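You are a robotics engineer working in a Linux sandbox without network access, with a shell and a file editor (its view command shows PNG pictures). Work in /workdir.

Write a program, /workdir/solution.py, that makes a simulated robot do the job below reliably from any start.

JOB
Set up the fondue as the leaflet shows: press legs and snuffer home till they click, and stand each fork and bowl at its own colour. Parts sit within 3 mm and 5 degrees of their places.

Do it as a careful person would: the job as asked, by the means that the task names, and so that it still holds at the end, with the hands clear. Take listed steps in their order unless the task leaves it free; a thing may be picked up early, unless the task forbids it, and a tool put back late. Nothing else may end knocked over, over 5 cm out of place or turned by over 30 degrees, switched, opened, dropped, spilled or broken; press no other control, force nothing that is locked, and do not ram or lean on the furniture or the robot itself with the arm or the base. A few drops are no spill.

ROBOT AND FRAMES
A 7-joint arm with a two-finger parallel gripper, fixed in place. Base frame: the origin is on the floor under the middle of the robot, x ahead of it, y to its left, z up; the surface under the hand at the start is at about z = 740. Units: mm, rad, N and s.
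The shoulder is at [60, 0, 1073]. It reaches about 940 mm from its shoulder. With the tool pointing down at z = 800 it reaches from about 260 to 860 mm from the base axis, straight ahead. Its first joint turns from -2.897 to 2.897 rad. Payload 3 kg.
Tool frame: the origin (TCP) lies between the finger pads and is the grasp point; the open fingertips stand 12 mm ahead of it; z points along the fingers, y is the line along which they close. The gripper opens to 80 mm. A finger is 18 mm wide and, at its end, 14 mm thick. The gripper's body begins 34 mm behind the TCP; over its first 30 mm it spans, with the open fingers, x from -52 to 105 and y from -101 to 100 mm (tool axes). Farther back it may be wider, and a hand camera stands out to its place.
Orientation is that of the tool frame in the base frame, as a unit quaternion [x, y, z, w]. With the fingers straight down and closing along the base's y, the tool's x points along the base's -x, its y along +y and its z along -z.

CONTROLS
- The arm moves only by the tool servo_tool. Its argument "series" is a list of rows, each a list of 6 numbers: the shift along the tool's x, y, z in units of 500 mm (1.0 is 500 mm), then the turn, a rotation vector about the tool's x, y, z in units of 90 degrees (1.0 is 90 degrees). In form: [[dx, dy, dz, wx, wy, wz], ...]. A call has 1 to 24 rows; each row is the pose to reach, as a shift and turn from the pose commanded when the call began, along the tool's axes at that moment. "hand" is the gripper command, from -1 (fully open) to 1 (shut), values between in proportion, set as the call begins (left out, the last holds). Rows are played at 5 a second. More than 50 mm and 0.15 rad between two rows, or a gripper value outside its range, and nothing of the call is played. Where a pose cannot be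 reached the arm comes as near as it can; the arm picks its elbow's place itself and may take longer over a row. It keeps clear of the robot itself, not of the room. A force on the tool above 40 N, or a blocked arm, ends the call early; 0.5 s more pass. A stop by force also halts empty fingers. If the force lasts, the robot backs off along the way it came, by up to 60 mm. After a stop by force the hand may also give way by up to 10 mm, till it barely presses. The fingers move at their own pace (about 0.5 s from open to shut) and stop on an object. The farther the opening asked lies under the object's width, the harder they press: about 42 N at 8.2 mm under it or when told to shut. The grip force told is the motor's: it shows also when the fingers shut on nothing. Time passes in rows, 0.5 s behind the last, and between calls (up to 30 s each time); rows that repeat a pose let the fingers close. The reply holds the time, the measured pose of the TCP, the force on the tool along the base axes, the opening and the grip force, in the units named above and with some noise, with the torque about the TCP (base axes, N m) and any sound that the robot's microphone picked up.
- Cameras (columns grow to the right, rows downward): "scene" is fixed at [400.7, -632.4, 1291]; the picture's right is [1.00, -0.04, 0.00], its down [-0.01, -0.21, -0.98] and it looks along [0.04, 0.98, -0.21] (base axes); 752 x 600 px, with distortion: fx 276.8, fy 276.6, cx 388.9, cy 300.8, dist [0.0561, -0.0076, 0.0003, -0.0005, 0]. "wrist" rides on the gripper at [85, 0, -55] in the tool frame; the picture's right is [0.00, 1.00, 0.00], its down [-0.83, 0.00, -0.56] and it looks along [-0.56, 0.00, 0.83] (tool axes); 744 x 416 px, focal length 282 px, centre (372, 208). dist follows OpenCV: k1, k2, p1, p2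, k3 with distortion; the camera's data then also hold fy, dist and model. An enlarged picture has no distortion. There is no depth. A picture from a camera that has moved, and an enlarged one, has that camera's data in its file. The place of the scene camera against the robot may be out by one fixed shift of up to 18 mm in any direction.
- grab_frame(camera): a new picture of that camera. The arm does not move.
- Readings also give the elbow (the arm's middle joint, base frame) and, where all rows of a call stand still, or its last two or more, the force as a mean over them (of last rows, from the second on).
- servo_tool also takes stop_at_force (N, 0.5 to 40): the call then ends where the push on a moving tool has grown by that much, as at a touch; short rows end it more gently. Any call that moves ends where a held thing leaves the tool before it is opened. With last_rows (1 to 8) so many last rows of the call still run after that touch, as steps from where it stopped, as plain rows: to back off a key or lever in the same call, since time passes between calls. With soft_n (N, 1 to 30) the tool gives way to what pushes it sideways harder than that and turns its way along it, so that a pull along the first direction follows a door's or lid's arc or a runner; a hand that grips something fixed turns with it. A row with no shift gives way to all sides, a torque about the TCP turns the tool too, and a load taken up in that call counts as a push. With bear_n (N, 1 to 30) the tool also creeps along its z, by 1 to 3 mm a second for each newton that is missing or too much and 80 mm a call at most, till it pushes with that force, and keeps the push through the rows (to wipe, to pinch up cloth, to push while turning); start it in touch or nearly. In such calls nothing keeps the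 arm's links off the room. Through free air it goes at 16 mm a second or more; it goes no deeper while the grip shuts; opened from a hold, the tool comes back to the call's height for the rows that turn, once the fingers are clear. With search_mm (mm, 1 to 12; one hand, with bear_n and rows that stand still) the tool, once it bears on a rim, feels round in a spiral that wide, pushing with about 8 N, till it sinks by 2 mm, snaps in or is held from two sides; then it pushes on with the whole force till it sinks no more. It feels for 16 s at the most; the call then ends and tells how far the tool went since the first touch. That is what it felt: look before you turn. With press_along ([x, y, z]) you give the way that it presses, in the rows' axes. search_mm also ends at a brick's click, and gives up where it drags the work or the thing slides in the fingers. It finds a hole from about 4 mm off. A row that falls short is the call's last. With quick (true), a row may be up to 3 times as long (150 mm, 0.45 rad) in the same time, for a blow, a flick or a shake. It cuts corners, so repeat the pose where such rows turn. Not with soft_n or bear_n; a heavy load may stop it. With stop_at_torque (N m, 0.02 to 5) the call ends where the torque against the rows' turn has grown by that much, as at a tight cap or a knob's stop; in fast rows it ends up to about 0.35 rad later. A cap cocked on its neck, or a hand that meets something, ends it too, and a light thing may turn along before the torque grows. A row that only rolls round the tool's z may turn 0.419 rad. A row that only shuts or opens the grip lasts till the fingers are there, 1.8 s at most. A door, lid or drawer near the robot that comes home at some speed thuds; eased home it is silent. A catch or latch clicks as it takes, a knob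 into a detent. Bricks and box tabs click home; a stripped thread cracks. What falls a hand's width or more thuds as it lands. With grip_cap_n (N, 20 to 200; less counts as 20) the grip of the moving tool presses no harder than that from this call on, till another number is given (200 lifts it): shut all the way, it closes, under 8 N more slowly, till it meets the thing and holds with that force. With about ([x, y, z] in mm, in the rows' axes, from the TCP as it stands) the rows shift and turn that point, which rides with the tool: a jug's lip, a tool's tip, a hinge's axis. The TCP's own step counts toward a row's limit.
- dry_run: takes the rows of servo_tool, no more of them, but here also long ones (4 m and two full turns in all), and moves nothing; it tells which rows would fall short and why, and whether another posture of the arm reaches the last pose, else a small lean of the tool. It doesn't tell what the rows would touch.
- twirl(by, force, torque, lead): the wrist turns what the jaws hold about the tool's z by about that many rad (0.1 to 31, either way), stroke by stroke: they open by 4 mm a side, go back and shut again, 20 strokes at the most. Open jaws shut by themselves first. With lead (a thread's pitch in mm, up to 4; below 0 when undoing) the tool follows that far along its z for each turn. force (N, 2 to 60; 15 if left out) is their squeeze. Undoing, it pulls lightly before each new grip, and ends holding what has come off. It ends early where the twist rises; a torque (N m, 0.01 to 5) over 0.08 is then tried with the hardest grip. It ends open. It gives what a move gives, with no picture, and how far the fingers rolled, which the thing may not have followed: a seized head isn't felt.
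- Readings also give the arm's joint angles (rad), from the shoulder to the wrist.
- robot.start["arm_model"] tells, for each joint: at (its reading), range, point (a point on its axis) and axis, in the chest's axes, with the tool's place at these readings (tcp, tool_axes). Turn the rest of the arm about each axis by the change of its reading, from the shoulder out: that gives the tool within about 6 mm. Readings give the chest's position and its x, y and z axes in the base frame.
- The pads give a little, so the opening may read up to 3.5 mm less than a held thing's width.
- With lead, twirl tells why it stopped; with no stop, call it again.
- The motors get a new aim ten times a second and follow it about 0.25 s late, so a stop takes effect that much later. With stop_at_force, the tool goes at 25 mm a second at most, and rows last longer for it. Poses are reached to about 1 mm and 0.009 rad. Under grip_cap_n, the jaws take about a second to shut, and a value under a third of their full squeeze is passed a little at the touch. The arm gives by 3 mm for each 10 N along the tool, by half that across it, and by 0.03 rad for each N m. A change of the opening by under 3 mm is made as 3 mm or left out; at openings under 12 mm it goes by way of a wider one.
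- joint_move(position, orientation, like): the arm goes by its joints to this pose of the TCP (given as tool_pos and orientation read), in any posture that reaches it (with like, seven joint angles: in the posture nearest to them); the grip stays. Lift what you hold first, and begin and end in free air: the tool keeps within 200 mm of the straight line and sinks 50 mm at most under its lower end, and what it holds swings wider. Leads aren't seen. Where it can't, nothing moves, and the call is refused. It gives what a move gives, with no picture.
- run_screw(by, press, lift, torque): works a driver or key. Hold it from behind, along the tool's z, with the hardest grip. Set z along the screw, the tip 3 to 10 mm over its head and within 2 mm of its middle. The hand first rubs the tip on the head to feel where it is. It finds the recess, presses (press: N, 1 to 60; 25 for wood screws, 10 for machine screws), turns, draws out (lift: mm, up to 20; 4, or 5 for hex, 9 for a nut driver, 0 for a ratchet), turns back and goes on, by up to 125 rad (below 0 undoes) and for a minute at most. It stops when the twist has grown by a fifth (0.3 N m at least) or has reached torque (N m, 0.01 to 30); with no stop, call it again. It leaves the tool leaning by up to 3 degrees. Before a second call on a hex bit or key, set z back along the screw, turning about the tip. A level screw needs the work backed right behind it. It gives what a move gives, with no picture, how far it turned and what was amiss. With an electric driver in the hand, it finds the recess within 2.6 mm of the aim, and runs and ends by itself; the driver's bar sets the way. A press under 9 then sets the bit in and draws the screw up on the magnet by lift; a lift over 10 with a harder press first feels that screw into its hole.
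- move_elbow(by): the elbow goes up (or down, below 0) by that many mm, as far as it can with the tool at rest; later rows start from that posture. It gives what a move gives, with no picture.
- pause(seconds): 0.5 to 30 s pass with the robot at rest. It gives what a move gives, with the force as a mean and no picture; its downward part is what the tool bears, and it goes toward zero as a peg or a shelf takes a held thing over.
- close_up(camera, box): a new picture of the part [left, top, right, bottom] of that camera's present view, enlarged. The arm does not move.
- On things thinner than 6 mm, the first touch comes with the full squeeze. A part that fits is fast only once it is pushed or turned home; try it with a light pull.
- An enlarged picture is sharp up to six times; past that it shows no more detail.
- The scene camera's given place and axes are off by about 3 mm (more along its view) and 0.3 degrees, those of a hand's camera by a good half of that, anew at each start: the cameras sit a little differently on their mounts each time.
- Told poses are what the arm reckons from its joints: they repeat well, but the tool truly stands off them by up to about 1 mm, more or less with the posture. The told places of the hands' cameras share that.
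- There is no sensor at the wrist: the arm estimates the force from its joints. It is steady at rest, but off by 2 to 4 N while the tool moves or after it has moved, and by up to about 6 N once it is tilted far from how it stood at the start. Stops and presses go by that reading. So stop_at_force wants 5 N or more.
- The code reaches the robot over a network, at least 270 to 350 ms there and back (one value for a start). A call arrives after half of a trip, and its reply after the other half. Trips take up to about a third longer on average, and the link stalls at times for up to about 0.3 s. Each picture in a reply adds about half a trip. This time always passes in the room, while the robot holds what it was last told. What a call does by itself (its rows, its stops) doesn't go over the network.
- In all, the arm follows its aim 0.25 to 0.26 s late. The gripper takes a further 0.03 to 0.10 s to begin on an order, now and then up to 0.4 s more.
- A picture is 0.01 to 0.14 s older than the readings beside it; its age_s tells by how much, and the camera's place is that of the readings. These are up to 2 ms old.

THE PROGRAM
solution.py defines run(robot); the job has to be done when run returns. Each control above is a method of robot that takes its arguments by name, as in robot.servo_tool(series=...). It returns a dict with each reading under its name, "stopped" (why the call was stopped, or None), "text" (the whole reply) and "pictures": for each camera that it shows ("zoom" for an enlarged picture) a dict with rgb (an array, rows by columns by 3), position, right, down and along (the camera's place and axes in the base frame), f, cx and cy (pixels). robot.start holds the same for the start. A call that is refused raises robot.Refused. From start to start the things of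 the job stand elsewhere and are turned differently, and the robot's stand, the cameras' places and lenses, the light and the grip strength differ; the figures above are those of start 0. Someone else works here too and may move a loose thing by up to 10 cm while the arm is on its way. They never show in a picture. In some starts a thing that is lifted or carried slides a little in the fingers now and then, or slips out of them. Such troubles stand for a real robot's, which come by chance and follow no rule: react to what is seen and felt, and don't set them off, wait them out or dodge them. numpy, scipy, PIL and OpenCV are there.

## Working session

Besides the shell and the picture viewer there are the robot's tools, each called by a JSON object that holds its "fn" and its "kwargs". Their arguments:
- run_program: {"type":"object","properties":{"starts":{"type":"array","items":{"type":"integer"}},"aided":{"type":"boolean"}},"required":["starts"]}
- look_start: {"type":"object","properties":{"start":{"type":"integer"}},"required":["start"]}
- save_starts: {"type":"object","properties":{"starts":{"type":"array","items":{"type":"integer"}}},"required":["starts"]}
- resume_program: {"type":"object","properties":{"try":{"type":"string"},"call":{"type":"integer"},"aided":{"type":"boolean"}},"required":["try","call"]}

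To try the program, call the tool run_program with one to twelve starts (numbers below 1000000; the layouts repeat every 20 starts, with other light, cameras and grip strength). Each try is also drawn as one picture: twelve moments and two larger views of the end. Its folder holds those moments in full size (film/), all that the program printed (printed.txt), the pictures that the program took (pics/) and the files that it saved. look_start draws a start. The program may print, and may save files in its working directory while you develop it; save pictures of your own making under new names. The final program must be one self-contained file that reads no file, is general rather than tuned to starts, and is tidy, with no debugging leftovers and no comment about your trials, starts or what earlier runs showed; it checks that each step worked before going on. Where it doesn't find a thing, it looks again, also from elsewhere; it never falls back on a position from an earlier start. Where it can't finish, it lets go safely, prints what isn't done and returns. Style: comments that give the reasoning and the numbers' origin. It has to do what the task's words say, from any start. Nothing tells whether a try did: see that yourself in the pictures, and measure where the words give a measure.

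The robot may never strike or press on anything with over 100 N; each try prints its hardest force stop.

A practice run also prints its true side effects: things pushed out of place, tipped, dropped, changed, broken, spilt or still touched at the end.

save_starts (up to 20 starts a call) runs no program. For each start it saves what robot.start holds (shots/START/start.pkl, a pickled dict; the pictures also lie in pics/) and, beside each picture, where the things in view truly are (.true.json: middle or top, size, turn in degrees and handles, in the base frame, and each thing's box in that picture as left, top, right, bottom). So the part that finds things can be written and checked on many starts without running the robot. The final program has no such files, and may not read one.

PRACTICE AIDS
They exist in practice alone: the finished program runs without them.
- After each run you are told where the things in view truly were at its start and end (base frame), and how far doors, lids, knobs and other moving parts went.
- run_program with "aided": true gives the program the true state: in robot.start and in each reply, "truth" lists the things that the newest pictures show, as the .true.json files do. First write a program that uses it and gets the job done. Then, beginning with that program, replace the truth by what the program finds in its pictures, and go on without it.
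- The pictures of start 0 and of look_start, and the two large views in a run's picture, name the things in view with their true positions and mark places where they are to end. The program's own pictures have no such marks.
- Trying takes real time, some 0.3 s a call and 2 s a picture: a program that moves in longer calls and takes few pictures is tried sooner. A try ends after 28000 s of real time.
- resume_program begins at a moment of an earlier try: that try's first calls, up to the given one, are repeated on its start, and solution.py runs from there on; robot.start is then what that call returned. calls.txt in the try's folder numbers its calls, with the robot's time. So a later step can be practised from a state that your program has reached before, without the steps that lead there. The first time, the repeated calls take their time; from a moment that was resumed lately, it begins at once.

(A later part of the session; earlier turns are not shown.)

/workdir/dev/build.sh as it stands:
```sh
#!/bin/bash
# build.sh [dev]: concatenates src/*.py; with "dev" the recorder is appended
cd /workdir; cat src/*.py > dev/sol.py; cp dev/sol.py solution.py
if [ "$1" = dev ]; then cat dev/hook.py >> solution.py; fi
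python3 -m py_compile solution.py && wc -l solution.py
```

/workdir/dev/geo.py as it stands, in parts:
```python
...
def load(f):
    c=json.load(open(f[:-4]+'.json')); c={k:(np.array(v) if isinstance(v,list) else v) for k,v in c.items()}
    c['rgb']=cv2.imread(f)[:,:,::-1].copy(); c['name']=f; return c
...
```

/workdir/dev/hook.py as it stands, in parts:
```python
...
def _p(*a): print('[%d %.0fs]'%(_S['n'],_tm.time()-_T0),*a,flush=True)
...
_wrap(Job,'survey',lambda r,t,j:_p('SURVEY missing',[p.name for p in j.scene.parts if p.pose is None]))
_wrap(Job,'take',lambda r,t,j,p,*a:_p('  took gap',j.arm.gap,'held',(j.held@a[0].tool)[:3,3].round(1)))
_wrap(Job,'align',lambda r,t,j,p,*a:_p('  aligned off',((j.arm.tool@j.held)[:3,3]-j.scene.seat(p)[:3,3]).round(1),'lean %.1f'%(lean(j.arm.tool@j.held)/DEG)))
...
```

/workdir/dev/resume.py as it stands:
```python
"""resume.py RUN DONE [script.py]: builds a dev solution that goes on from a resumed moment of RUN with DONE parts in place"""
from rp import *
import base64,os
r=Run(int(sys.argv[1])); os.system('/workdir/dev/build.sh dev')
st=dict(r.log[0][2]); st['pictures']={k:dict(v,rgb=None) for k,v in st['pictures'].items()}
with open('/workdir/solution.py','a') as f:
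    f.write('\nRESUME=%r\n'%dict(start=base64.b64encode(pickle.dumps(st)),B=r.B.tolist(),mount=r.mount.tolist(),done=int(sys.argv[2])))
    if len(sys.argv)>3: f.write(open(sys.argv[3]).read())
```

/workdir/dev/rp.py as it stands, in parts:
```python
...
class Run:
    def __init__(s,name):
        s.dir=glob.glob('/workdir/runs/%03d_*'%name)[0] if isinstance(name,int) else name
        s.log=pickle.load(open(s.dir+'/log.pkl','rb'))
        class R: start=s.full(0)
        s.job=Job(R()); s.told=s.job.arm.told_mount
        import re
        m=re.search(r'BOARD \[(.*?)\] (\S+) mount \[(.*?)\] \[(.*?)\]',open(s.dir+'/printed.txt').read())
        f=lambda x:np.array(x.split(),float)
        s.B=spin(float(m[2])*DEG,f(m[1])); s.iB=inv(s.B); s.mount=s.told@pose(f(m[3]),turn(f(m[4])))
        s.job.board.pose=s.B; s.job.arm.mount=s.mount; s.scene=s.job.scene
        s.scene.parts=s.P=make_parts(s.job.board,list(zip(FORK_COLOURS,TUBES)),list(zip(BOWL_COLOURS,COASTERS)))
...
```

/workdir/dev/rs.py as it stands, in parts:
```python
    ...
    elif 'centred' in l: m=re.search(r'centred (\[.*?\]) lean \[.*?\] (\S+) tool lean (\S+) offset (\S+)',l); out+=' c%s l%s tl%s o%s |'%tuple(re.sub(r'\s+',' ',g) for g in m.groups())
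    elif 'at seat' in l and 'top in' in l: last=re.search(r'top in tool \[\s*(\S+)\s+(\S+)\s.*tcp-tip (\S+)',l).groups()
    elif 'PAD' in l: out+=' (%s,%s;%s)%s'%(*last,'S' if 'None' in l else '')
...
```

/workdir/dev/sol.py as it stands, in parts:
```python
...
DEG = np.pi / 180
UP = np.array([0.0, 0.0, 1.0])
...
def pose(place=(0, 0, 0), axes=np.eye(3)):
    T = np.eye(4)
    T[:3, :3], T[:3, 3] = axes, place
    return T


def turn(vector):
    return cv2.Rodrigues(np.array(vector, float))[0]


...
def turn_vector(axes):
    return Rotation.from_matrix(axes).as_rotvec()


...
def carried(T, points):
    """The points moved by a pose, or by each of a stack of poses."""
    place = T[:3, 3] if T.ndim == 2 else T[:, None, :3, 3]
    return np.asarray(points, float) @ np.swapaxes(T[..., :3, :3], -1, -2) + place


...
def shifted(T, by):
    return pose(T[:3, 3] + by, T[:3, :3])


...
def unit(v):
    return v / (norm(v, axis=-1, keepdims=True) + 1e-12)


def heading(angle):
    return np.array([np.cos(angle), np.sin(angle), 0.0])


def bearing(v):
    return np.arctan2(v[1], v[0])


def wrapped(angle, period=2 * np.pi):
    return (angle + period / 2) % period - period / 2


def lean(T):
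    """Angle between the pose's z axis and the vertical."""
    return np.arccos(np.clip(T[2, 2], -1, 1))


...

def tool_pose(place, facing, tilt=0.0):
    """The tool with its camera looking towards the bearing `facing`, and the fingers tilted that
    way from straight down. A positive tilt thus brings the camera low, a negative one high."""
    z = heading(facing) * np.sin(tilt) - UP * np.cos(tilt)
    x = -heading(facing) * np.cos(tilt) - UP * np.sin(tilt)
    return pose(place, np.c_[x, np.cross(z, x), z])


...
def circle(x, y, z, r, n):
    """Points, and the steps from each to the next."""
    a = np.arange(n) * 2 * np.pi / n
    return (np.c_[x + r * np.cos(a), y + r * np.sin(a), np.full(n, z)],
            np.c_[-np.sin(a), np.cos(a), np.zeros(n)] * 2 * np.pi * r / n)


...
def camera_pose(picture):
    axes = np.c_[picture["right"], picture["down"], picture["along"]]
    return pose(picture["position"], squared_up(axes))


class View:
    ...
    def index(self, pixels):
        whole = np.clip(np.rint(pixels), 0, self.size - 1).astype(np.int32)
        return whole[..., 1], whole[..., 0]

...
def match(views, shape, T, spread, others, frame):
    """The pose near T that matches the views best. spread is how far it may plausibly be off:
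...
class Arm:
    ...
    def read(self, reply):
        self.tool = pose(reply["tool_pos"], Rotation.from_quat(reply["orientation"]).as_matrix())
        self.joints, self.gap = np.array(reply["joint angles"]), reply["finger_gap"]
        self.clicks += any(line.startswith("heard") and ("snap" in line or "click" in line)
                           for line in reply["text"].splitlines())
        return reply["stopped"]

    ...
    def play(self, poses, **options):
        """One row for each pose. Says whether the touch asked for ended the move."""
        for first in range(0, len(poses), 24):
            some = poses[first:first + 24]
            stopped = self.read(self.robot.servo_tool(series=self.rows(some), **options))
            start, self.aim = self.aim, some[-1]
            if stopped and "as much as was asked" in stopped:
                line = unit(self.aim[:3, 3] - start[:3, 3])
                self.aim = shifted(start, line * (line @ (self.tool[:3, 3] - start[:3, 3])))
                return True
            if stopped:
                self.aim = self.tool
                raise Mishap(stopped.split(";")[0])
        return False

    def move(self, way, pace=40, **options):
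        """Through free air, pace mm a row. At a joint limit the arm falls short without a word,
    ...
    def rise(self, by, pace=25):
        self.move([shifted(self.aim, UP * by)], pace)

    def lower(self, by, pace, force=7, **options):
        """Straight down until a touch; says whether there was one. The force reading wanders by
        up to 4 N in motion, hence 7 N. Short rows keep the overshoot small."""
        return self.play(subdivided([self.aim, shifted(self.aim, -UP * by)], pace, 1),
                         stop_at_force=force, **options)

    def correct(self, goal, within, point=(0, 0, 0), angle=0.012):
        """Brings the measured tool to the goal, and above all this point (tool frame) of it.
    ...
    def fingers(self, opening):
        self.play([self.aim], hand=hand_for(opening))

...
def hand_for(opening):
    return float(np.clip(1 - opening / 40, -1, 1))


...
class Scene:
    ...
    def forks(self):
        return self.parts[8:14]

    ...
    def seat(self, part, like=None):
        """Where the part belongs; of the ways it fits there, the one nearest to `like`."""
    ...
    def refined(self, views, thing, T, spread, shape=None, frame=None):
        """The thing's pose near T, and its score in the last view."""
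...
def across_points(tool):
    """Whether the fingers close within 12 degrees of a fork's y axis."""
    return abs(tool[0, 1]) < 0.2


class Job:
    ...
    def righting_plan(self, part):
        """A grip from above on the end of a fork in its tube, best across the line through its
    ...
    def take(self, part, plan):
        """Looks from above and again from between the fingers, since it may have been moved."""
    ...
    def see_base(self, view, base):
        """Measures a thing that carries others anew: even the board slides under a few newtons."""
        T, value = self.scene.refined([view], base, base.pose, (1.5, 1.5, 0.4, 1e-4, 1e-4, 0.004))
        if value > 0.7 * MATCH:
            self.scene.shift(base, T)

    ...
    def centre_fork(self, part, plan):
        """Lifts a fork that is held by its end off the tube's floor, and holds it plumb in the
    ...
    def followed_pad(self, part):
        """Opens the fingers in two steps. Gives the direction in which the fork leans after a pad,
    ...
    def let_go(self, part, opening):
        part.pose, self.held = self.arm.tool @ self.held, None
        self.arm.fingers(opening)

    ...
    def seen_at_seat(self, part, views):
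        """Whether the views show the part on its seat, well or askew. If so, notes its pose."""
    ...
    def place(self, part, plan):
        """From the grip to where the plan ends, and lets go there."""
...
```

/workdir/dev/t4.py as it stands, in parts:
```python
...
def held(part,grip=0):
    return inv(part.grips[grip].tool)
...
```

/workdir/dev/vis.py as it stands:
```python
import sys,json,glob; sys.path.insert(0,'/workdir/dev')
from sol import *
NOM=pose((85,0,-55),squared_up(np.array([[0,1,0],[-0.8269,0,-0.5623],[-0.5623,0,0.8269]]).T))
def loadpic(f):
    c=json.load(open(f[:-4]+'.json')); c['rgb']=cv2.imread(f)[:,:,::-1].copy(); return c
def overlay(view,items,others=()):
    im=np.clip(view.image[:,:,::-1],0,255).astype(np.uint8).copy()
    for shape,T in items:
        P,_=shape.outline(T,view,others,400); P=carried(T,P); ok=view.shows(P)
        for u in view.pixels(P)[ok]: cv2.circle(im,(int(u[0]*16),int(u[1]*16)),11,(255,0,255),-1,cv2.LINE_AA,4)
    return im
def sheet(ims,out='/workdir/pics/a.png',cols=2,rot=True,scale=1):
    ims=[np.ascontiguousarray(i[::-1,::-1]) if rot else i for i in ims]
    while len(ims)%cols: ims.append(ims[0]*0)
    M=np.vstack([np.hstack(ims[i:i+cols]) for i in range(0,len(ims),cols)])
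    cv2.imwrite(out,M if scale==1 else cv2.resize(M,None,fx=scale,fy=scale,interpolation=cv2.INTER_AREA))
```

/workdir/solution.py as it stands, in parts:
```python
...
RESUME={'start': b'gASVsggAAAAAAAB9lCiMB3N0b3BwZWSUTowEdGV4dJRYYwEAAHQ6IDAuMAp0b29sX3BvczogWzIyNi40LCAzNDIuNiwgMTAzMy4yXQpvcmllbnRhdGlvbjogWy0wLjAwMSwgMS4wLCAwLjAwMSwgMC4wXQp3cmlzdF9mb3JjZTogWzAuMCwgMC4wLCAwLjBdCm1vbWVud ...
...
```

```bash
cd /workdir && dev/x <<'EOF'
from rp import *
import re
r=Run(23); txt=open(r.dir+'/printed.txt').read().split('\n')
def tool(n):
    d=r.log[n][2]; return pose(d['tool_pos'],Rotation.from_quat(d['orientation']).as_matrix())
took=[(i,int(re.match(r'\[(\d+)',l)[1])) for i,l in enumerate(txt) if 'took gap' in l]
for i,n in took[:24]:
    pre=[l for l in txt[:i] if 'at seat' in l][-1]
    c=[l for l in txt[i:] if 'centred' in l][0]; m=int(re.match(r'\[(\d+)',c)[1])
    res=[l for l in txt[i:] if 'top in tool' in l][0]
    ns=[k for k in range(n,m+2) if r.log[k][0]=='servo_tool']
    E=tool(ns[-2]); 
    out=[]
    for k in ns:
        L=inv(E)@tool(k); out.append('%.1f/%.1f'%(carried(L,(0,0,201))[0],L[0,3]))
    print(n,pre[pre.index('lean'):pre.index('tip')],pre[pre.index('top in'):pre.index('tcp')],' '.join(out),'->',res[res.index('top in')+11:res.index('tcp')])
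EOF
```

```text
9 lean 4.8  top in tool [ 0.1  0.6 -0.7]  -0.8/-4.6 -0.8/-4.7 -0.5/-0.1 0.1/0.1 0.0/0.0 0.0/0.0 -0.0/-0.0 ->  [-2.  -2.2  0.9] 
39 lean 3.0  top in tool [-0.8  0.2  0.3]  -0.4/8.5 -0.2/8.7 -1.7/-2.1 -1.0/-1.0 -0.0/0.0 2.0/-0.0 ->  [-16.1  -6.6   2.9] 
65 lean 4.8  top in tool [0.1 0.3 0.3]  0.9/-14.5 1.0/-14.4 -1.7/-1.2 -0.0/0.0 -0.0/-0.0 ->  [2.2 2.7 1.9] 
90 lean 5.6  top in tool [-0.3 -0.2 -0.5]  -0.4/3.4 0.0/3.5 0.0/0.0 0.0/0.0 ->  [-15.4  -4.5   2.6] 
118 lean 5.2  top in tool [-0.4 -0.4  0.3]  -1.9/13.6 -2.0/13.5 -0.0/-0.0 0.5/-0.2 ->  [-16.4   2.6   2.7] 
143 lean 4.8  top in tool [ 0.5  0.  -0.1]  -1.8/14.7 -1.6/14.9 0.8/0.3 -0.7/-0.7 -0.7/-0.7 -0.0/0.0 0.1/0.1 ->  [-14.7   0.6   1.6] 
173 lean 5.0  top in tool [0.2 0.  0.7]  -2.5/15.4 -2.5/15.4 0.5/0.5 0.5/0.5 0.0/0.0 0.9/0.9 ->  [-17.    2.5   3. ] 
201 lean 5.0  top in tool [-0.2 -0.1  0.2]  -1.7/14.7 -1.9/14.6 -0.8/-0.8 -0.0/0.0 0.1/0.1 ->  [-16.2   5.6   2.6] 
231 lean 5.1  top in tool [ 0.8 -0.8 -0.8]  -2.5/15.8 -2.1/16.1 1.1/1.5 -0.0/-0.0 -0.4/0.0 ->  [-14.9  -0.6   1.9] 
257 lean 5.9  top in tool [-0.3 -0.4  0.5]  -2.8/15.0 -2.9/14.9 -1.1/-1.9 -0.8/-0.8 -0.7/-1.0 -0.0/0.0 0.6/5.5 ->  [-0.8  0.9 35.3] 
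282 lean 2.9  top in tool [-1.8 -0.1  0.2]  -0.8/-1.0 -0.5/-0.8 -0.5/-0.5 0.0/0.0 -0.2/-0.2 ->  [-15.7  -4.4   2.9] 
308 lean 4.8  top in tool [-0.1 -0.   0.1]  2.1/-14.7 2.2/-14.6 -0.0/-0.0 0.7/0.7 ->  [14.9  2.6  2.6] 
333 lean 5.2  top in tool [-1.2  0.1  0.2]  -2.2/15.8 -2.0/15.6 -0.0/0.0 -0.5/-0.1 ->  [-0.2  0.3  1.4] 
353 lean 6.4  top in tool [-0.8  0.   0.6]  0.0/1.4 -0.6/1.4 -0.0/-0.0 0.0/0.0 ->  [0.3 3.1 2.1] 
386 lean 2.0  top in tool [ 0.1  0.3 -0.6]  -0.6/-7.6 -0.5/-7.5 -0.0/-0.0 -0.2/-0.2 ->  [-16.2  -0.7   1.9] 
410 lean 4.7  top in tool [-0.3  0.4 -0.2]  -2.7/12.5 -2.8/12.6 -2.2/-2.9 -1.2/-2.0 -0.8/-1.5 -1.1/-1.1 -0.0/-0.0 0.1/0.1 ->  [-2.   0.8  0.6] 
437 lean 5.8  top in tool [-0.4  0.9  0.3]  0.0/2.7 0.2/2.9 0.8/0.4 -0.6/-0.6 0.0/0.0 -0.1/-0.1 ->  [15.8 -1.4  1.8] 
467 lean 4.8  top in tool [-1.2  0.7  0.5]  1.5/-15.5 1.5/-15.5 -0.7/-0.2 0.8/1.2 0.0/0.0 0.2/0.2 ->  [14.5  1.   3.6] 
513 lean 4.8  top in tool [-0.5 -0.3 -0.1]  1.5/-15.4 1.8/-15.1 -0.6/-0.6 -0.0/0.0 0.0/0.0 ->  [13.8 -0.3  1.8] 
542 lean 4.8  top in tool [-0.3 -0.3  0.4]  1.8/-15.5 1.7/-15.5 -0.0/-0.0 -0.0/-0.0 ->  [12.5  1.3  3.5] 
577 lean 6.3  top in tool [-0.5  0.5  0.1]  -0.6/-0.8 -0.7/-0.9 -1.0/-1.8 -0.5/-0.9 -0.6/-1.0 -0.0/-0.0 0.7/-0.1 ->  [5.5 0.1 2. ] 
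605 lean 2.3  top in tool [ 0.1 -0.2  0.1]  0.8/-6.1 0.7/-6.2 1.4/1.4 0.0/0.0 -0.9/0.3 ->  [1.5 0.  1.3] 
649 lean 4.7  top in tool [0.3 0.4 0.1]  -1.6/14.3 -1.3/14.5 0.0/0.0 0.2/-0.2 ->  [-13.7   0.6   2. ] 
674 lean 4.8  top in tool [0.3 0.3 0.1]  2.1/-15.8 2.0/-16.0 -1.0/-1.4 -0.3/-0.3 -0.0/0.0 -0.0/0.0 ->  [12.7 -0.1  2.2] 
```

```bash
cd /workdir && cat dev/s_cage.py | head -60; python3 - <<'EOF'
import pickle
L=pickle.load(open('/workdir/runs/021_start3/log.pkl','rb'))
print([t for t in L[188][2]['truth'] if 'fork' in str(t)][:3])
EOF
```

```text
def SCRIPT(j):
    arm=j.arm; sc=j.scene
    def truth(part):
        s=sc.seat(part)[:3,3]
        f=[t for t in _S['truth'] if 'fork' in t['name'] and norm(np.array(t['centre'][:2])-s[:2])<20]
        return [(np.round(np.array(t['centre'][:2])-s[:2],1).tolist(),t['tilt'],t['yaw']) for t in f]
    def bal(part, plan):
        part.pose = arm.tool @ j.held
        seat = at_height(sc.seat(part, part.pose), part.pose[2,3] + 1.0)
        others=np.array([sc.seat(p)[:3,3] for p in sc.parts[8:14] if p is not part])
        goal=max((seat@pose(axes=turn((s*3.4*DEG,0,0))) for s in (-1,1)),key=lambda T:norm((others-carried(T,UP*210))[:,:2],axis=1).min())
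        arm.correct(goal@inv(j.held),0.6,j.held[:3,3])
        j.see_held(arm.view(part.hull),part)
        _p('LEANED tip',(part.pose[:3,3]-sc.seat(part)[:3,3]).round(1),'lean %.1f'%(lean(part.pose)/DEG),truth(part))
        j.let_go(part, plan.grip.width + 8)
        ok=j.seen_at_seat(part,[arm.view()])
        _p('RESTS tip',(part.pose[:3,3]-sc.seat(part)[:3,3]).round(1),'lean %.1f'%(lean(part.pose)/DEG),ok,truth(part))
    j.balance = bal
    j.sits=lambda p:True
    for p in sc.parts[8:11]: p.done = j.install(p)
    for part,cage in zip(sc.parts[8:11],(13,14,12.4)):
        rel=sc.relief(part); n=unit(part.pose[:3,2]*(1,1,0)); top=carried(part.pose,UP*201)
        Ts=[tool_pose(top,bearing(n)+s*90*DEG) for s in (-1,1)]
        cs=[j.arrival(rel,shifted(T,UP*40),[T])[0]+0.3*apart(T,arm.aim)[1] for T in Ts]
        T=Ts[int(np.argmin(cs))]; _p('TOP',part.name,cs)
        arm.fingers(26)
        j.go(shifted(T,UP*40),[T])
        ok=j.seen_at_seat(part,[arm.view(part.hull)]); seat=sc.seat(part)
        _p('ABOVE tip',(part.pose[:3,3]-seat[:3,3]).round(1),'lean %.1f'%(lean(part.pose)/DEG),ok,truth(part))
        T=pose(carried(part.pose,UP*201),T[:3,:3]); n=T[:3,1]
        arm.correct(shifted(T,UP*40),1.0)
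        arm.lower(40,6)
        mid=pose(carried(seat,UP*201),T[:3,:3])
        arm.move([mid],3); arm.correct(mid,0.5)
        def look(tag):
            m=(arm.tool[:3,3]-mid[:3,3])@n; g=arm.gap
            arm.fingers(20)
            v=arm.view(carried(mid,[(0,y,z) for y in (-14,14) for z in (-14,150)]))
            part.pose=pose(part.pose[:3,3],seat[:3,:3])
            T2,val=sc.refined([v],part,part.pose,(1,1,0.3,0.02,0.02,0.01),frame=pose(carried(seat,part.pivot))); part.pose=T2
            _p('CAGE',part.name,tag,'gap %.1f m %.2f'%(g,m),'top in tool',carried(inv(arm.tool)@T2,UP*205).round(1),'top %.2f tip %.2f'%((carried(T2,UP*201)-mid[:3,3])@n,(T2[:3,3]-mid[:3,3])@n),'%.2f'%val,truth(part))
        arm.fingers(0); look('pinch')
        for m in (0,.5,1,1.5,2,1.5,1,.5,0,-.5,-1,-1.5,-2,-1.5,-1,-.5,0):
            arm.play([shifted(arm.aim,n*(m-(arm.tool[:3,3]-mid[:3,3])@n)*0.9)])
            arm.fingers(cage); look('%.1f'%m)
        arm.fingers(26); arm.rise(45,10)
        j.seen_at_seat(part,[arm.view(part.hull)]); _p('AFTER',truth(part))
[{'name': 'fondue fork', 'centre': [144.0, 606.0, 764.0], 'size': [12.0, 12.0, 210.0], 'yaw': -43.0, 'tilt': 90, 'foot_top_z': [758.0, 770.0]}, {'name': 'fondue fork', 'centre': [167.0, 584.0, 764.0], 'size': [12.0, 12.0, 210.0], 'yaw': -43.0, 'tilt': 90, 'foot_top_z': [758.0, 770.0]}, {'name': 'fondue fork', 'centre': [189.0, 563.0, 764.0], 'size': [12.0, 12.0, 210.0], 'yaw': -43.0, 'tilt': 90, 'foot_top_z': [758.0, 770.0]}]
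```

```bash
cd /workdir && python3 -c "
import pickle
L=pickle.load(open('runs/012_start3/log.pkl','rb')); print(L[0][2]['pictures'].keys())"; cat start0/pics/000_scene.json | head -40 | tr -d '\n '; ls runs/023_start3/pics | head -3; cat shots/3/pics/*scene.json | tr -d '\n ' | head -c 700; ls shots/3/pics
```

```text
dict_keys(['wrist'])
{"position":[400.7,-632.4,1291.0],"right":[0.9992,-0.0387,0.0],"down":[-0.0083,-0.2134,-0.9769],"along":[0.0378,0.9762,-0.2136],"f":276.8,"cx":388.9,"cy":300.8,"fy":276.6,"dist":[0.0561,-0.0076,0.0003,-0.0005,0],"model":"radial","age_s":0.04}1002_zoom.json
1002_zoom.png
1007_zoom.json
{"position":[401.3,-636.3,1283.4],"right":[0.996,-0.0899,0.0],"down":[-0.0576,-0.6386,-0.7674],"along":[0.069,0.7643,-0.6412],"f":271.6,"cx":388.9,"cy":300.8,"fy":271.3,"dist":[0.0561,-0.0076,0.0003,-0.0005,0],"model":"radial","age_s":0.073}000_scene.json
000_scene.png
000_scene.true.json
000_wrist.json
000_wrist.png
000_wrist.true.json
```

```bash
cd /workdir && cat > dev/s24.py <<'EOF'
RESUME['survey']=0
def SCRIPT(j):
    arm,sc=j.arm,j.scene
    B=j.board.pose=j.board.pose@pose((1.6,-0.8,0))
    for p in sc.parts[:8]: p.pose=sc.seat(p); p.done=True; p.untouched=False
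    sc.parts=sc.parts[:14]
    for f,yaw,ld in zip(sc.forks,(53,67,82,75,68,37),(-37,-20,-2,-12,-12,141)):
        f.untouched=False
        f.pose=pose(sc.seat(f)[:3,3],B[:3,:3]@turn(np.cross(UP,heading(ld*DEG))*5*DEG)@turn(UP*yaw*DEG))
    cam=dict(position=[401.3,-636.3,1283.4],right=[0.996,-0.0899,0.0],down=[-0.0576,-0.6386,-0.7674],along=[0.069,0.7643,-0.6412])
    def truth(part):
        s=sc.seat(part)[:3,3]
        f=[t for t in _S['truth'] if 'fork' in t['name'] and norm(np.array(t['centre'][:2])-s[:2])<20]
        return [((arm.tool[:2,:2].T@(np.array(t['centre'][:2])-s[:2])).round(1).tolist(),t.get('tilt',0),round(wrapped(t['yaw']*DEG-bearing(arm.tool[:3,0]),np.pi)/DEG)) for t in f]
    def scene_zoom(part):
        v=carried(inv(camera_pose(cam)),sc.seat(part)[:3,3]+UP*130); u=np.array([388.9,300.8])+271.6*v[:2]/v[2]*(1+0.0561*(v[:2]**2).sum()/v[2]**2)
        arm.robot.close_up(camera='scene',box=[int(u[0]-62),int(u[1]-50),int(u[0]+63),int(u[1]+50)]); return _S['n']
    def cycle(part,variant):
        plan=j.righting_plan(part); prior=part.pose.copy()
        if not across_points(plan.tool): _p('NOT ALIGNED')
        j.take(part,plan); px=(arm.tool[:3,:3]@np.array([1,0,0]))*(1,1,0); t0=truth(part); n0=scene_zoom(part)
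        like=plan.place@inv(plan.tool)
        if variant in 'BC':
            arm.move([shifted(arm.aim,part.pose[:3,2]*64)],10)
            arm.correct(shifted(sc.seat(part,like),UP*64)@inv(j.held),0.6,j.held[:3,3],0.005)
            part.pose=arm.tool@j.held
            view=arm.view(carried(part.pose,circle(0,0,0,30,8)[0])); j.see_base(view,j.board); nv=view.n
            view=arm.view(part.hull)
            part.pose=sc.refined([view],part,part.pose,(0.1,0.4,0.5,0.01,1e-3,1e-3),frame=view.tool)[0]; j.held=inv(view.tool)@part.pose
            arm.correct(shifted(sc.seat(part,like),UP*64)@inv(j.held),0.6,j.held[:3,3],0.005)
            _p('HIGH',truth(part),'tipview',nv,'scene',scene_zoom(part))
            arm.lower((arm.tool@j.held)[2,3]-sc.seat(part)[2,3]-(1.5 if variant=='B' else 0.0),6)
            arm.correct(shifted(sc.seat(part,like),UP*(1.5 if variant=='B' else 0))@inv(j.held),0.6,j.held[:3,3],0.005)
        else:
            j.centre_fork(part,plan)
        n1=scene_zoom(part); part.pose=arm.tool@j.held; t1=truth(part)
        bel=(arm.tool[:3,:3].T@(part.pose[:3,3]-sc.seat(part)[:3,3])).round(1),(np.array([part.pose[:3,2]@unit(arm.tool[:3,k]*(1,1,0)) for k in (0,1)])/DEG).round(2)
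        if variant=='K':
            s=1 if _S['n']%2 else -1
            arm.move([part.pose@pose(axes=turn((0,s*2.5*DEG,0)))@inv(j.held)],4)
        j.let_go(part,22)
        j.seen_at_seat(part,[arm.view(part.hull)]); top=carried(inv(arm.tool)@part.pose,UP*201); t2=truth(part)
        _p('TRIAL',part.name,variant,'prior x %.1f y %.1f'%(prior[:3,2]@px/DEG,prior[:3,2]@unit(arm.tool[:3,1]*(1,1,0))/DEG),t0,'| believed tip,lean',*bel,t1,'scene',n0,n1,'| top',top[:2].round(1),t2)
        if abs(top[0])<8 and abs(top[1])>3:
            side=np.sign(top[1])*unit(arm.tool[:3,1]*(1,1,0))
            for _ in range(5):
                past=(arm.tool[:3,3]-part.pose[:3,3])@side
                arm.play([shifted(arm.aim,-side*np.clip(past,0.6,2))]*2,hand=hand_for(13))
                side=j.followed_pad(part); _p('  CAGED',carried(inv(arm.tool)@part.pose,UP*201).round(1),truth(part))
                if side is None: break
        arm.rise(34,15); j.seen_at_seat(part,[arm.view(part.hull)])
    red,blue=sc.forks[5],sc.forks[4]
    k=0
    for part,n in ((red,6),(blue,16)):
        for i in range(n):
            try:
                if lean(part.pose)<1*DEG: cycle(part,'K')
                else: cycle(part,'BCAB'[k%4]); k+=1
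            except Mishap as m:
                _p('FAILED',m); j.held=None; arm.fingers(24); arm.rise(60); j.seen_at_seat(part,[arm.view(part.hull)])
EOF
cd dev && python3 resume.py 12 8 s24.py
```

```text
1907 solution.py
```

{"fn": "resume_program", "kwargs": {"try": "022_start3", "call": 382, "aided": true}}

```text
start 3: the program ran to its end; ended at 957 s after 157 calls; force stops 1, the hardest at 44 N; side effects: none; picture: runs/024_start3/film.png
truly, at the start (base frame, mm): fondue board middle [467.0, 325.0, 777.0], turned -45.0 degrees; fondue burner middle [651.0, -49.0, 761.0], turned -45.0 degrees; pot ring middle [575.0, 76.0, 756.0], turned -45.0 degrees; fondue pot middle [699.0, 190.0, 781.0], turned -45.0 degrees; fondue fork middle [144.0, 606.0, 764.0], turned -43.0 degrees; fondue fork middle [166.0, 585.0, 764.0], turned -43.0 degrees; fondue fork middle [189.0, 563.0, 764.0], turned -43.0 degrees; fondue fork middle [211.0, 542.0, 764.0], turned -43.0 degrees; fondue fork middle [234.0, 521.0, 764.0], turned -43.0 degrees; fondue fork middle [256.0, 499.0, 764.0], turned -43.0 degrees; sauce bowl middle [232.0, 385.0, 762.0], turned -43.0 degrees; sauce bowl middle [301.0, 458.0, 762.0], turned -43.0 degrees; sauce bowl middle [370.0, 530.0, 762.0], turned -43.0 degrees; burner snuffer middle [714.0, 14.0, 757.0], turned -45.0 degrees; stove leg middle [759.0, 90.0, 786.0], turned -45.0 degrees; stove leg middle [790.0, 59.0, 786.0], turned -45.0 degrees
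truly, at the end (base frame, mm): fondue board middle [468.0, 324.0, 777.0], turned -45.0 degrees; fondue burner middle [468.0, 324.0, 777.0], turned -39.0 degrees; pot ring middle [469.0, 324.0, 842.0], turned -45.0 degrees; fondue pot middle [470.0, 324.0, 878.0], turned -45.0 degrees; fondue fork middle [328.0, 491.0, 754.0], turned 73.0 degrees; fondue fork middle [487.0, 435.0, 865.0], turned 32.0 degrees; fondue fork middle [539.0, 414.0, 865.0], turned 30.0 degrees; fondue fork middle [572.0, 383.0, 864.0], turned 43.0 degrees; fondue fork middle [589.0, 341.0, 865.0], turned 28.0 degrees; fondue fork middle [585.0, 294.0, 864.0], turned 5.0 degrees; sauce bowl middle [232.0, 385.0, 762.0], turned -43.0 degrees; sauce bowl middle [301.0, 457.0, 762.0], turned -43.0 degrees; sauce bowl middle [370.0, 530.0, 762.0], turned -43.0 degrees; burner snuffer middle [468.0, 324.0, 800.0], turned -46.0 degrees; stove leg middle [468.0, 386.0, 803.0], turned -38.0 degrees; stove leg middle [530.0, 323.0, 803.0], turned -47.0 degrees
 moved [-0.1 -0.6 -0.1]
[130 264s]    see blue fork v130 (-67.5 100.4 20.6 lean 6.2 yaw 69) score 0.77 moved [-1.2  3.3  0.6]
[130 264s]   at seat True off [ 5.3 -6.1 -0.1] lean 6.2 tip [-1.2  3.3  0.6] top in tool [ 4.8  5.5 69.4] tcp-tip 20.6
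[134 270s]    see board v134 (-0.0 -0.2 0.3 lean 0.0 yaw -0) score 0.78 moved [-0.2 -0.1  0.3]
[134 270s]    see blue fork v134 (-67.8 99.7 20.4 lean 6.3 yaw 69) score 0.68 moved [-1.9  3.   0.4]
[134 270s]   at seat True off [ 5.  -6.3 -0.3] lean 6.3 tip [-1.9  3.   0.4] top in tool [-0.2  0.2  0.2] tcp-tip 20.1
[135 273s]   took gap 11.9 held [-0.3  0.   0.4]
[142 285s]    see board v142 (0.1 0.1 -0.1 lean 0.0 yaw -0) score 0.87 moved [ 0.1  0.  -0.1]
[143 286s]    see blue fork v143 (-64.9 99.5 84.1 lean 0.7 yaw 69) score 0.71 moved [-0.1  0.8  0.3]
[147 291s] HIGH [([2.1, 0.9], 1, 18)] tipview 142 scene 147
[155 311s]    see board v155 (-0.0 0.2 0.1 lean 0.0 yaw 0) score 0.75 moved [0.1 0.2 0.1]
[155 312s]    see blue fork v155 (-62.9 100.2 20.0 lean 4.8 yaw 69) score 0.71 moved [ 1.9 -0.1  0. ]
[155 312s]   at seat True off [-6.  -3.9 -0.3] lean 4.8 tip [ 1.9 -0.1  0. ] top in tool [-14.7   3.2   2. ] tcp-tip 0.5
[155 312s] TRIAL blue fork B prior x 1.7 y 4.7 [([3.0, 7.2], 6, 17)] | believed tip,lean [-0.2  0.6 -1.3] [-0.33  0.08] [([-0.0, 1.4], 0, 19)] scene 136 153 | top [-14.7   3.2] [([-7.6, 2.9], 5, 19)]
[157 314s]    see board v157 (0.1 -0.1 -0.1 lean 0.0 yaw 0) score 0.80 moved [-0.  -0.1 -0.1]
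[157 314s]    see blue fork v157 (-63.0 100.2 20.4 lean 4.6 yaw 69) score 0.75 moved [ 1.8 -0.   0.4]
[157 314s]   at seat True off [-5.9 -3.8  0. ] lean 4.6 tip [ 1.8 -0.   0.4] top in tool [-15.1   3.3  36. ] tcp-tip 0.4
[157 314s] PLANR blue fork (-63.0 100.2 20.4 lean 4.6 yaw 69) 0.4s cost inf None
Traceback (most recent call last):
  File "solution.py", line 1901, in run
    if globals().get('RESUME'): _resume(robot)
                                ~~~~~~~^^^^^^^
  File "solution.py", line 1897, in _resume
    if 'SCRIPT' in globals(): SCRIPT(j)
                              ~~~~~~^^^
  File "solution.py", line 1967, in SCRIPT
    else: cycle(part,'BCAB'[k%4]); k+=1
          ~~~~~^^^^^^^^^^^^^^^^^^
  File "solution.py", line 1929, in cycle
    if not across_points(plan.tool): _p('NOT ALIGNED')
           ~~~~~~~~~~~~~^^^^^^^^^^^
  File "solution.py", line 1167, in across_points
    return abs(tool[0, 1]) < 0.2
               ~~~~^^^^^^
TypeError: 'NoneType' object is not subscriptable

[157 314s] END cpu 16
```

```bash
cd /workdir; grep -E 'TRIAL|HIGH|CAGED|FAILED|STOP|MISHAP|PLANR|took' runs/024_start3/printed.txt | cut -c1-260
```

```text
[0 2s] PLANR red fork (-96.7 67.7 20.0 lean 5.0 yaw 37) 0.4s cost 0.17 (-110.3 78.7 220.2 lean 175.0 yaw 37)
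[10 19s]   took gap 11.5 held [ 0.2  0.  -0.4]
[19 39s] HIGH [([1.6, 0.3], 0, 25)] tipview 16 scene 19
[23 55s] TRIAL red fork B prior x -1.2 y -4.9 [([-2.3, -6.2], 5, 25)] | believed tip,lean [-0.4 -0.4 -1.5] [ 0.11 -0.2 ] [([1.5, -0.7], 0, 25)] scene 11 21 | top [-0.2  1.2] [([0.7, 0.4], 0, 25)]
[25 61s] PLANR red fork (-96.3 68.1 19.6 lean 0.1 yaw 38) 0.3s cost 0.00 (-95.8 67.9 220.6 lean 179.9 yaw 38)
[32 73s]   took gap 11.5 held [-0.6  0.   0.7]
[42 92s] TRIAL red fork K prior x 0.1 y 0.1 [([0.5, 0.5], 0, 26)] | believed tip,lean [-2.  -0.8 -1.2] [-0.18 -0.23] [([-0.6, -0.5], 0, 26)] scene 33 39 | top [7.  1.6] [([6.4, -0.4], 5, 26)]
[44 95s] PLANR red fork (-98.7 66.6 20.1 lean 5.1 yaw 37) 0.4s cost 0.00 (-84.2 77.2 220.3 lean 174.9 yaw 37)
[54 110s]   took gap 11.5 held [ 0.7  0.  -0.1]
[65 134s] HIGH [([0.5, 0.6], 0, 25)] tipview 59 scene 65
[72 159s] TRIAL red fork C prior x 5.1 y 0.1 [([6.5, 0.5], 5, 27)] | believed tip,lean [-0.2 -0.1 -0. ] [0.32 0.35] [([1.6, 1.5], 1, 26)] scene 55 70 | top [4.8 5.1] [([4.1, 3.0], 3, 26)]
[77 169s]   CAGED [13.1 -0.2  0.3] [([6.8, -0.5], 5, 26)]
[79 173s] PLANR red fork (-98.5 66.6 20.4 lean 5.1 yaw 39) 0.4s cost 0.01 (-84.4 77.7 220.6 lean 174.9 yaw 39)
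[87 187s]   took gap 11.5 held [-0.1  0.   0.8]
[95 204s] TRIAL red fork A prior x 5.1 y 0.1 [([6.5, 0.9], 5, 24)] | believed tip,lean [-1.9 -0.4 -1.3] [-0.09  0.29] [([-0.5, 0.6], 0, 25)] scene 88 93 | top [-16.   -2.9] [([-7.5, -0.8], 5, 26)]
[97 207s] PLANR red fork (-94.6 68.2 19.5 lean 5.2 yaw 39) 0.4s cost 0.01 (-110.4 59.3 219.7 lean 174.8 yaw 39)
[106 221s]   took gap 11.5 held [-0.4  0.   0. ]
[115 240s] HIGH [([2.6, 0.5], 0, 26)] tipview 111 scene 115
[116 243s]     servo_tool STOP stopped in row 4: the force on the tool changed by as much as was asked; th [] z 1015.8 gap 11.5
[117 248s]     servo_tool STOP stopped in row 5: the force on the tool passed its limit at 44 N (the readi [] z 991.1 gap 11.5
[117 248s] FAILED stopped in row 5: the force on the tool passed its limit at 44 N (the readings are from after the stop)
[119 253s]     servo_tool STOP  ['heard: thud'] z 1051.5 gap 23.8
[120 254s] PLANR red fork (-96.3 67.5 83.3 lean 0.5 yaw 39) 0.4s cost 0.00 (-97.1 66.0 284.3 lean 179.5 yaw 39)
[124 258s] MISHAP in take it is not where it was
[124 258s] FAILED it is not where it was
[127 261s] PLANR blue fork (-64.9 97.5 20.4 lean 5.0 yaw 68) 0.4s cost 8.08 (-47.7 93.9 220.6 lean 175.0 yaw 58)
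[135 273s]   took gap 11.9 held [-0.3  0.   0.4]
[147 291s] HIGH [([2.1, 0.9], 1, 18)] tipview 142 scene 147
[155 312s] TRIAL blue fork B prior x 1.7 y 4.7 [([3.0, 7.2], 6, 17)] | believed tip,lean [-0.2  0.6 -1.3] [-0.33  0.08] [([-0.0, 1.4], 0, 19)] scene 136 153 | top [-14.7   3.2] [([-7.6, 2.9], 5, 19)]
[157 314s] PLANR blue fork (-63.0 100.2 20.4 lean 4.6 yaw 69) 0.4s cost inf None
```

```bash
cd /workdir && sed -n '/\[87 187s\]/,/\[95 204s\] TRIAL/p' runs/024_start3/printed.txt | cut -c1-200; dev/x <<'EOF'
from rp import *
for run in (24,23):
  r=Run(run)
  def tool(n):
    d=r.log[n][2]; return pose(d['tool_pos'],Rotation.from_quat(d['orientation']).as_matrix())
  out=[]
  for n,(k,kw,d) in enumerate(r.log[:400]):
    if n and k in('close_up','grab_frame') and kw['camera']=='wrist' and r.log[n-1][0]=='servo_tool':
        p=list(d['pictures'].values())[0]; V=camera_pose(p)@inv(r.told); L=inv(tool(n-1))@V
        out.append((n,*L[:3,3],*(carried(L,(0,0,201))[:2])))
  out=np.array(out); print(out[:,1:].mean(0),out[:,1:].std(0)); print(out[np.argsort(-abs(out[:,4]))[:6]])
print(r.log[5][2]['text'])
EOF
```

```text
[87 187s]   took gap 11.5 held [-0.1  0.   0.8]
[92 197s]    see board v92 (0.1 0.1 0.2 lean 0.0 yaw 0) score 0.75 moved [ 0.1 -0.   0.2]
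[92 197s]    see red fork v92 (-97.2 67.4 21.3 lean 0.3 yaw 39) score 0.70 moved [-0.2  0.1  0.3]
[92 197s]   centred [-0.6  0.2  1.3] lean [-0.39  0.12] 0.33 tool lean 0.41 offset -0
[95 203s]    see board v95 (-0.1 -0.2 0.0 lean 0.0 yaw 0) score 0.76 moved [-0.2 -0.   0. ]
[95 204s]    see red fork v95 (-94.9 67.9 19.9 lean 4.9 yaw 39) score 0.75 moved [ 1.4 -1.1 -0.1]
[95 204s]   at seat True off [-7.3  1.4 -0.5] lean 4.9 tip [ 1.4 -1.1 -0.1] top in tool [-16.   -2.9   2.8] tcp-tip -0.2
[95 204s] TRIAL red fork A prior x 5.1 y 0.1 [([6.5, 0.9], 5, 24)] | believed tip,lean [-1.9 -0.4 -1.3] [-0.09  0.29] [([-0.5, 0.6], 0, 25)] scene 88 93 | top [-16.   -2.9] [([-7.5, -0.8], 5, 26)]
[1.35 0.58 0.07 1.42 0.39] [0.27 0.16 0.17 0.37 0.26]
[[42.    1.71  0.45  0.14  2.03  0.23]
 [31.    1.68  0.57 -0.08  1.95  0.43]
 [44.    1.54  0.56  0.28  1.93  0.33]
 [28.    1.48  0.52 -0.15  1.81  0.42]
 [38.    1.6   0.62 -0.15  1.71  0.3 ]
 [51.    1.74  0.48 -0.    1.65  0.19]]
[ 1.01  0.35 -0.06  1.05  0.2 ] [0.59 0.51 0.2  0.63 0.55]
[[311.     1.96  -0.15  -0.54   2.06  -0.14]
 [ 64.     1.72   0.58   0.27   1.98   0.25]
 [ 44.     1.67   0.4    0.1    1.79   0.19]
 [319.     1.64   0.09  -0.02   1.78   0.03]
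 [191.     1.5    0.07  -0.34   1.71  -0.53]
 [ 35.     1.35   0.51   0.13   1.67   0.1 ]]
t: 767.0
tool_pos: [444.6, 455.6, 1029.5]
orientation: [0.997, -0.068, 0.009, 0.042]
wrist_force: [0.5, 2.9, 2.0]
moment: [-0.2, 0.09, -0.04]
finger_gap: 79.9
grasp_force: 0.1
joint angles: [-0.284, 0.953, 1.557, 1.815, -0.991, 1.503, -1.522]
elbow: [331.0, 6.9, 1255.1]
joints allow a turn about the tool's z of: [4.014, -2.094]
chest position: [0.1, -0.0, 1073.0]
chest axes: [[1.0, 0.0, 0.0], [0.0, 1.0, 0.0], [0.0, 0.0, 1.0]]
```

```bash
cd /workdir && dev/x <<'EOF'
from rp import *
for run in (23,12,11):
  r=Run(run)
  def tool(n):
    d=r.log[n][2]; return pose(d['tool_pos'],Rotation.from_quat(d['orientation']).as_matrix())
  print('told',r.told[:3,3],'reading at start',(inv(tool(0))@camera_pose(r.log[0][2]['pictures']['wrist']))[:3,3], r.job.chain.tool[:3,3],tool(0)[:3,3])
  out=[]
  for n,(k,kw,d) in enumerate(r.log[:1200]):
    if n and k in('close_up','grab_frame') and kw['camera']=='wrist' and r.log[n-1][0]=='servo_tool':
        p=list(d['pictures'].values())[0]; L=inv(tool(n-1))@camera_pose(p)
        out.append((n,k=='close_up',*L[:3,3],*turn_vector(r.told[:3,:3].T@L[:3,:3])*1000,*(tool(n-1)[:3,:3]@(L[:3,3]-r.told[:3,3])),*tool(n-1)[:3,3]))
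  out=np.array(out); print(out[::max(1,len(out)//14)])
print(r.log[n][0], [ (k,list(d.keys())) for k,kw,d in r.log if k=='close_up'][0])
EOF
```

```text
told [ 84.43  -0.35 -54.66] reading at start [ 84.3   -0.12 -54.6 ] [ 226.5  342.7 1033.1] [ 226.4  342.6 1033.2]
[[   4.      0.     85.52    0.29  -54.46    0.72   -0.8     1.08    0.99   -0.8    -0.12  446.    457.7  1031.6 ]
 [  77.      1.     85.51    0.18  -54.77    0.94   -0.91    0.46    1.02   -0.64    0.11  449.6   440.2   962.9 ]
 [ 154.      1.     85.8     0.53  -54.63    0.77   -1.14   -1.35    1.62   -0.23   -0.03  493.3   439.3   962.2 ]
 [ 238.      1.     84.73   -0.87  -54.83    0.06   -0.29   -0.85   -0.06   -0.59    0.18  494.4   439.8   962.2 ]
 [ 316.      1.     85.62   -0.3   -54.74    0.6    -0.23    0.43    0.94   -0.73    0.08  535.7   421.3   963.3 ]
 [ 389.      1.     84.45   -0.29  -54.7     0.88    0.8     0.1    -0.05    0.03    0.04  567.2   388.9   962.1 ]
 [ 465.      0.     84.73   -0.4   -54.49   -0.2     0.24   -0.61   -0.28   -0.16   -0.14  597.8   352.5   960.9 ]
 [ 548.      1.     84.67   -0.65  -54.53   -0.12    0.74   -0.21   -0.11   -0.37   -0.13  584.6   347.4   964.3 ]
 [ 624.      1.     84.72   -0.47  -54.84   -0.08   -1.25   -1.34   -0.07   -0.24    0.27  484.    340.   1053.7 ]
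 [ 708.      1.     84.36   -0.59  -54.78    0.09    1.24   -0.55    0.12   -0.21    0.12  496.2   439.1   962.5 ]
 [ 781.      1.     84.88   -0.51  -55.04   -0.97   -1.65   -2.56    0.16   -0.29    0.51  501.8   474.4   969.7 ]
 [ 869.      1.     85.31   -1.05  -54.76   -0.59   -0.66   -1.59    0.45   -1.01    0.23  587.1   358.7   976.7 ]
 [ 942.      1.     85.54   -0.64  -54.23   -0.04   -0.35   -0.59    0.57   -1.06   -0.27  574.4   355.4   976.9 ]
 [1015.      1.     85.77    0.72  -54.44   -0.31   -0.82   -0.13    1.55   -0.74   -0.21  585.5   346.6   963.4 ]
 [1103.      0.     85.77    0.91  -54.53   -0.14   -1.11    1.6     1.69   -0.75   -0.02  570.6   340.8  1031.  ]]
told [ 84.43  -0.35 -54.66] reading at start [ 84.3   -0.12 -54.6 ] [ 226.5  342.7 1033.1] [ 226.4  342.6 1033.2]
[[  3.     0.    85.04  -0.59 -54.78  -0.27  -2.4    1.04  -0.15  -0.49   0.43 511.9  371.7  934.  ]
 [  9.     0.    84.4    0.   -55.14   1.15   1.67  -1.34   0.26   0.26   0.48 460.6  331.2  945.8 ]
 [ 17.     0.    84.58  -0.7  -54.75   0.4   -0.68  -0.45   0.07  -0.37   0.09 652.   -49.5  837.5 ]
 [ 40.     0.    84.55  -0.75 -54.9   -0.44  -1.61  -0.36   0.14  -0.39   0.24 466.6  326.1  852.8 ]
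 [ 52.     1.    84.6   -0.64 -54.77   1.14  -0.29   0.35   0.08  -0.32   0.11 467.6  324.8  832.9 ]
 [ 71.     0.    85.29  -0.72 -54.78   0.96  -1.73  -1.3    0.46  -0.82   0.11 759.8   88.4  810.2 ]
 [ 92.     0.    85.5   -0.6  -54.84  -0.01  -1.87  -1.38   0.33  -1.05   0.18 790.5   59.   879.6 ]
 [119.     0.    85.66  -0.57 -54.64  -0.99  -0.56  -0.73   0.39  -1.19  -0.04 529.6  322.7  895.2 ]
 [134.     1.    85.98  -0.14 -54.52  -0.93  -1.03   1.36   0.96  -1.25  -0.14 405.8  325.3  846.4 ]
 [149.     1.    85.55  -0.08 -54.82  -0.28  -1.69  -1.65   0.6   -0.99   0.18 408.2  323.   841.2 ]
 [170.     0.    85.67  -0.46 -54.9   -0.63  -0.42  -1.08   0.91  -0.85   0.24 834.8  100.3  809.6 ]
 [191.     0.    85.79  -0.38 -54.91  -0.1   -1.06  -1.58   0.98  -0.94   0.26 468.9  260.6  896.7 ]
 [205.     0.    84.45  -0.67 -54.68   0.69   0.3    0.53   0.21  -0.24   0.02 511.6  281.9  868.8 ]
 [224.     0.    84.41   0.86 -54.86   0.92  -1.3    0.38   0.88   0.84   0.2  653.8  145.2  812.5 ]
 [246.     0.    84.23   0.36 -54.44  -0.28  -0.31  -1.45   0.65   0.36  -0.21 417.4  282.7  984.  ]]
told [ 84.43  -0.35 -54.66] reading at start [ 84.3   -0.12 -54.6 ] [ 226.5  342.7 1033.1] [ 226.4  342.6 1033.2]
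[[   3.      0.     84.91   -0.77  -54.82   -1.2    -4.12   -2.42    0.06   -0.53    0.39  511.2   371.5   934.3 ]
 [   5.      0.     85.78   -0.14  -54.83    1.54   -1.22    3.28    0.47   -1.25    0.35  470.6   320.6   945.9 ]
 [   7.      0.     84.41   -1.17  -54.86    0.79   -0.01   -2.64    0.57   -0.59    0.21  428.1   288.8   937.5 ]
 [   9.      0.     84.42   -0.15  -55.35    0.84    3.16   -2.21    0.19    0.12    0.68  460.4   331.1   945.6 ]
 [  11.      0.     83.06    0.43  -55.28    3.33    0.1    -1.66    1.69   -0.08    0.12  248.6   522.7  1017.1 ]
 [  19.      0.     85.6    -0.31  -54.58   -1.07   -1.38    1.75   -0.04   -1.13    0.33  232.4   548.7  1016.5 ]
 [  22.      0.     84.35   -0.6   -55.04    0.11   -2.35    0.05    0.25    0.2     0.33  671.3   109.9  1016.2 ]
 [  32.      0.     85.73    0.4   -54.92    1.74   -0.51    2.72    1.29   -0.43    0.69  655.5    86.6  1016.  ]
 [  39.      0.     83.95   -0.31  -54.56    0.34    0.75    2.81    0.32   -0.26   -0.26  687.3    81.2  1017.  ]
 [  45.      0.     84.94   -0.12  -54.23   -0.22   -2.04   -0.09   -0.55   -0.13   -0.43  651.6   -49.2   838.5 ]
 [  48.      0.     84.7    -0.9   -54.57   -0.87    0.76   -1.22    0.12   -0.6    -0.08  651.4   -49.4   768.1 ]
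 [  56.      1.     85.13   -0.8   -54.6    -0.93    0.72   -0.85   -0.29   -0.78   -0.06  468.1   326.    805.  ]
 [  62.      0.     84.72   -0.35  -54.56   -0.76    0.37   -0.24   -0.23   -0.18   -0.1   467.1   325.1   854.1 ]
 [  64.      0.     84.69    0.02  -54.89   -0.18   -2.15   -0.22   -0.45    0.08    0.24  714.4    13.5   841.1 ]
 [  69.      0.     84.93   -0.62  -54.4    -0.88   -0.45   -0.29   -0.16   -0.55   -0.26  715.6    14.3   770.2 ]
 [  76.      1.     85.1    -0.21  -54.84   -1.71   -0.47    0.02   -0.57   -0.37    0.19  468.5   324.4   832.6 ]
 [  83.      0.     84.81   -0.58  -54.84    0.43    0.58    0.77   -0.11   -0.43    0.18  467.5   324.5   881.2 ]
 [  85.      0.     84.73   -0.92  -55.05    0.47    0.76   -0.33    0.29   -0.51    0.47  483.8   343.4   971.3 ]
 [  90.      0.     85.56    0.1   -54.35   -0.16   -2.38    0.29    1.01   -0.74    0.1   444.7   331.1   971.7 ]
 [  95.      0.     85.29    0.22  -53.18    0.92   -1.      2.02    1.13   -0.9    -1.08  579.1   111.5   972.9 ]
 [ 102.      0.     84.47    0.54  -54.8    -0.53   -1.01    0.34    0.86    0.22    0.15  609.5    83.6   971.5 ]
 [ 107.      0.     83.81    0.5   -55.16    2.41   -0.09    0.1     1.11   -0.22    0.27  260.5   437.4   970.3 ]
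 [ 112.      0.     84.33   -0.38  -54.68   -0.13   -0.27    4.82    0.11   -0.      0.01  262.7   511.8   871.1 ]]
grab_frame ('close_up', ['stopped', 'text', '3.58 times; it has an f, cx and cy of its own', 'pictures'])
```

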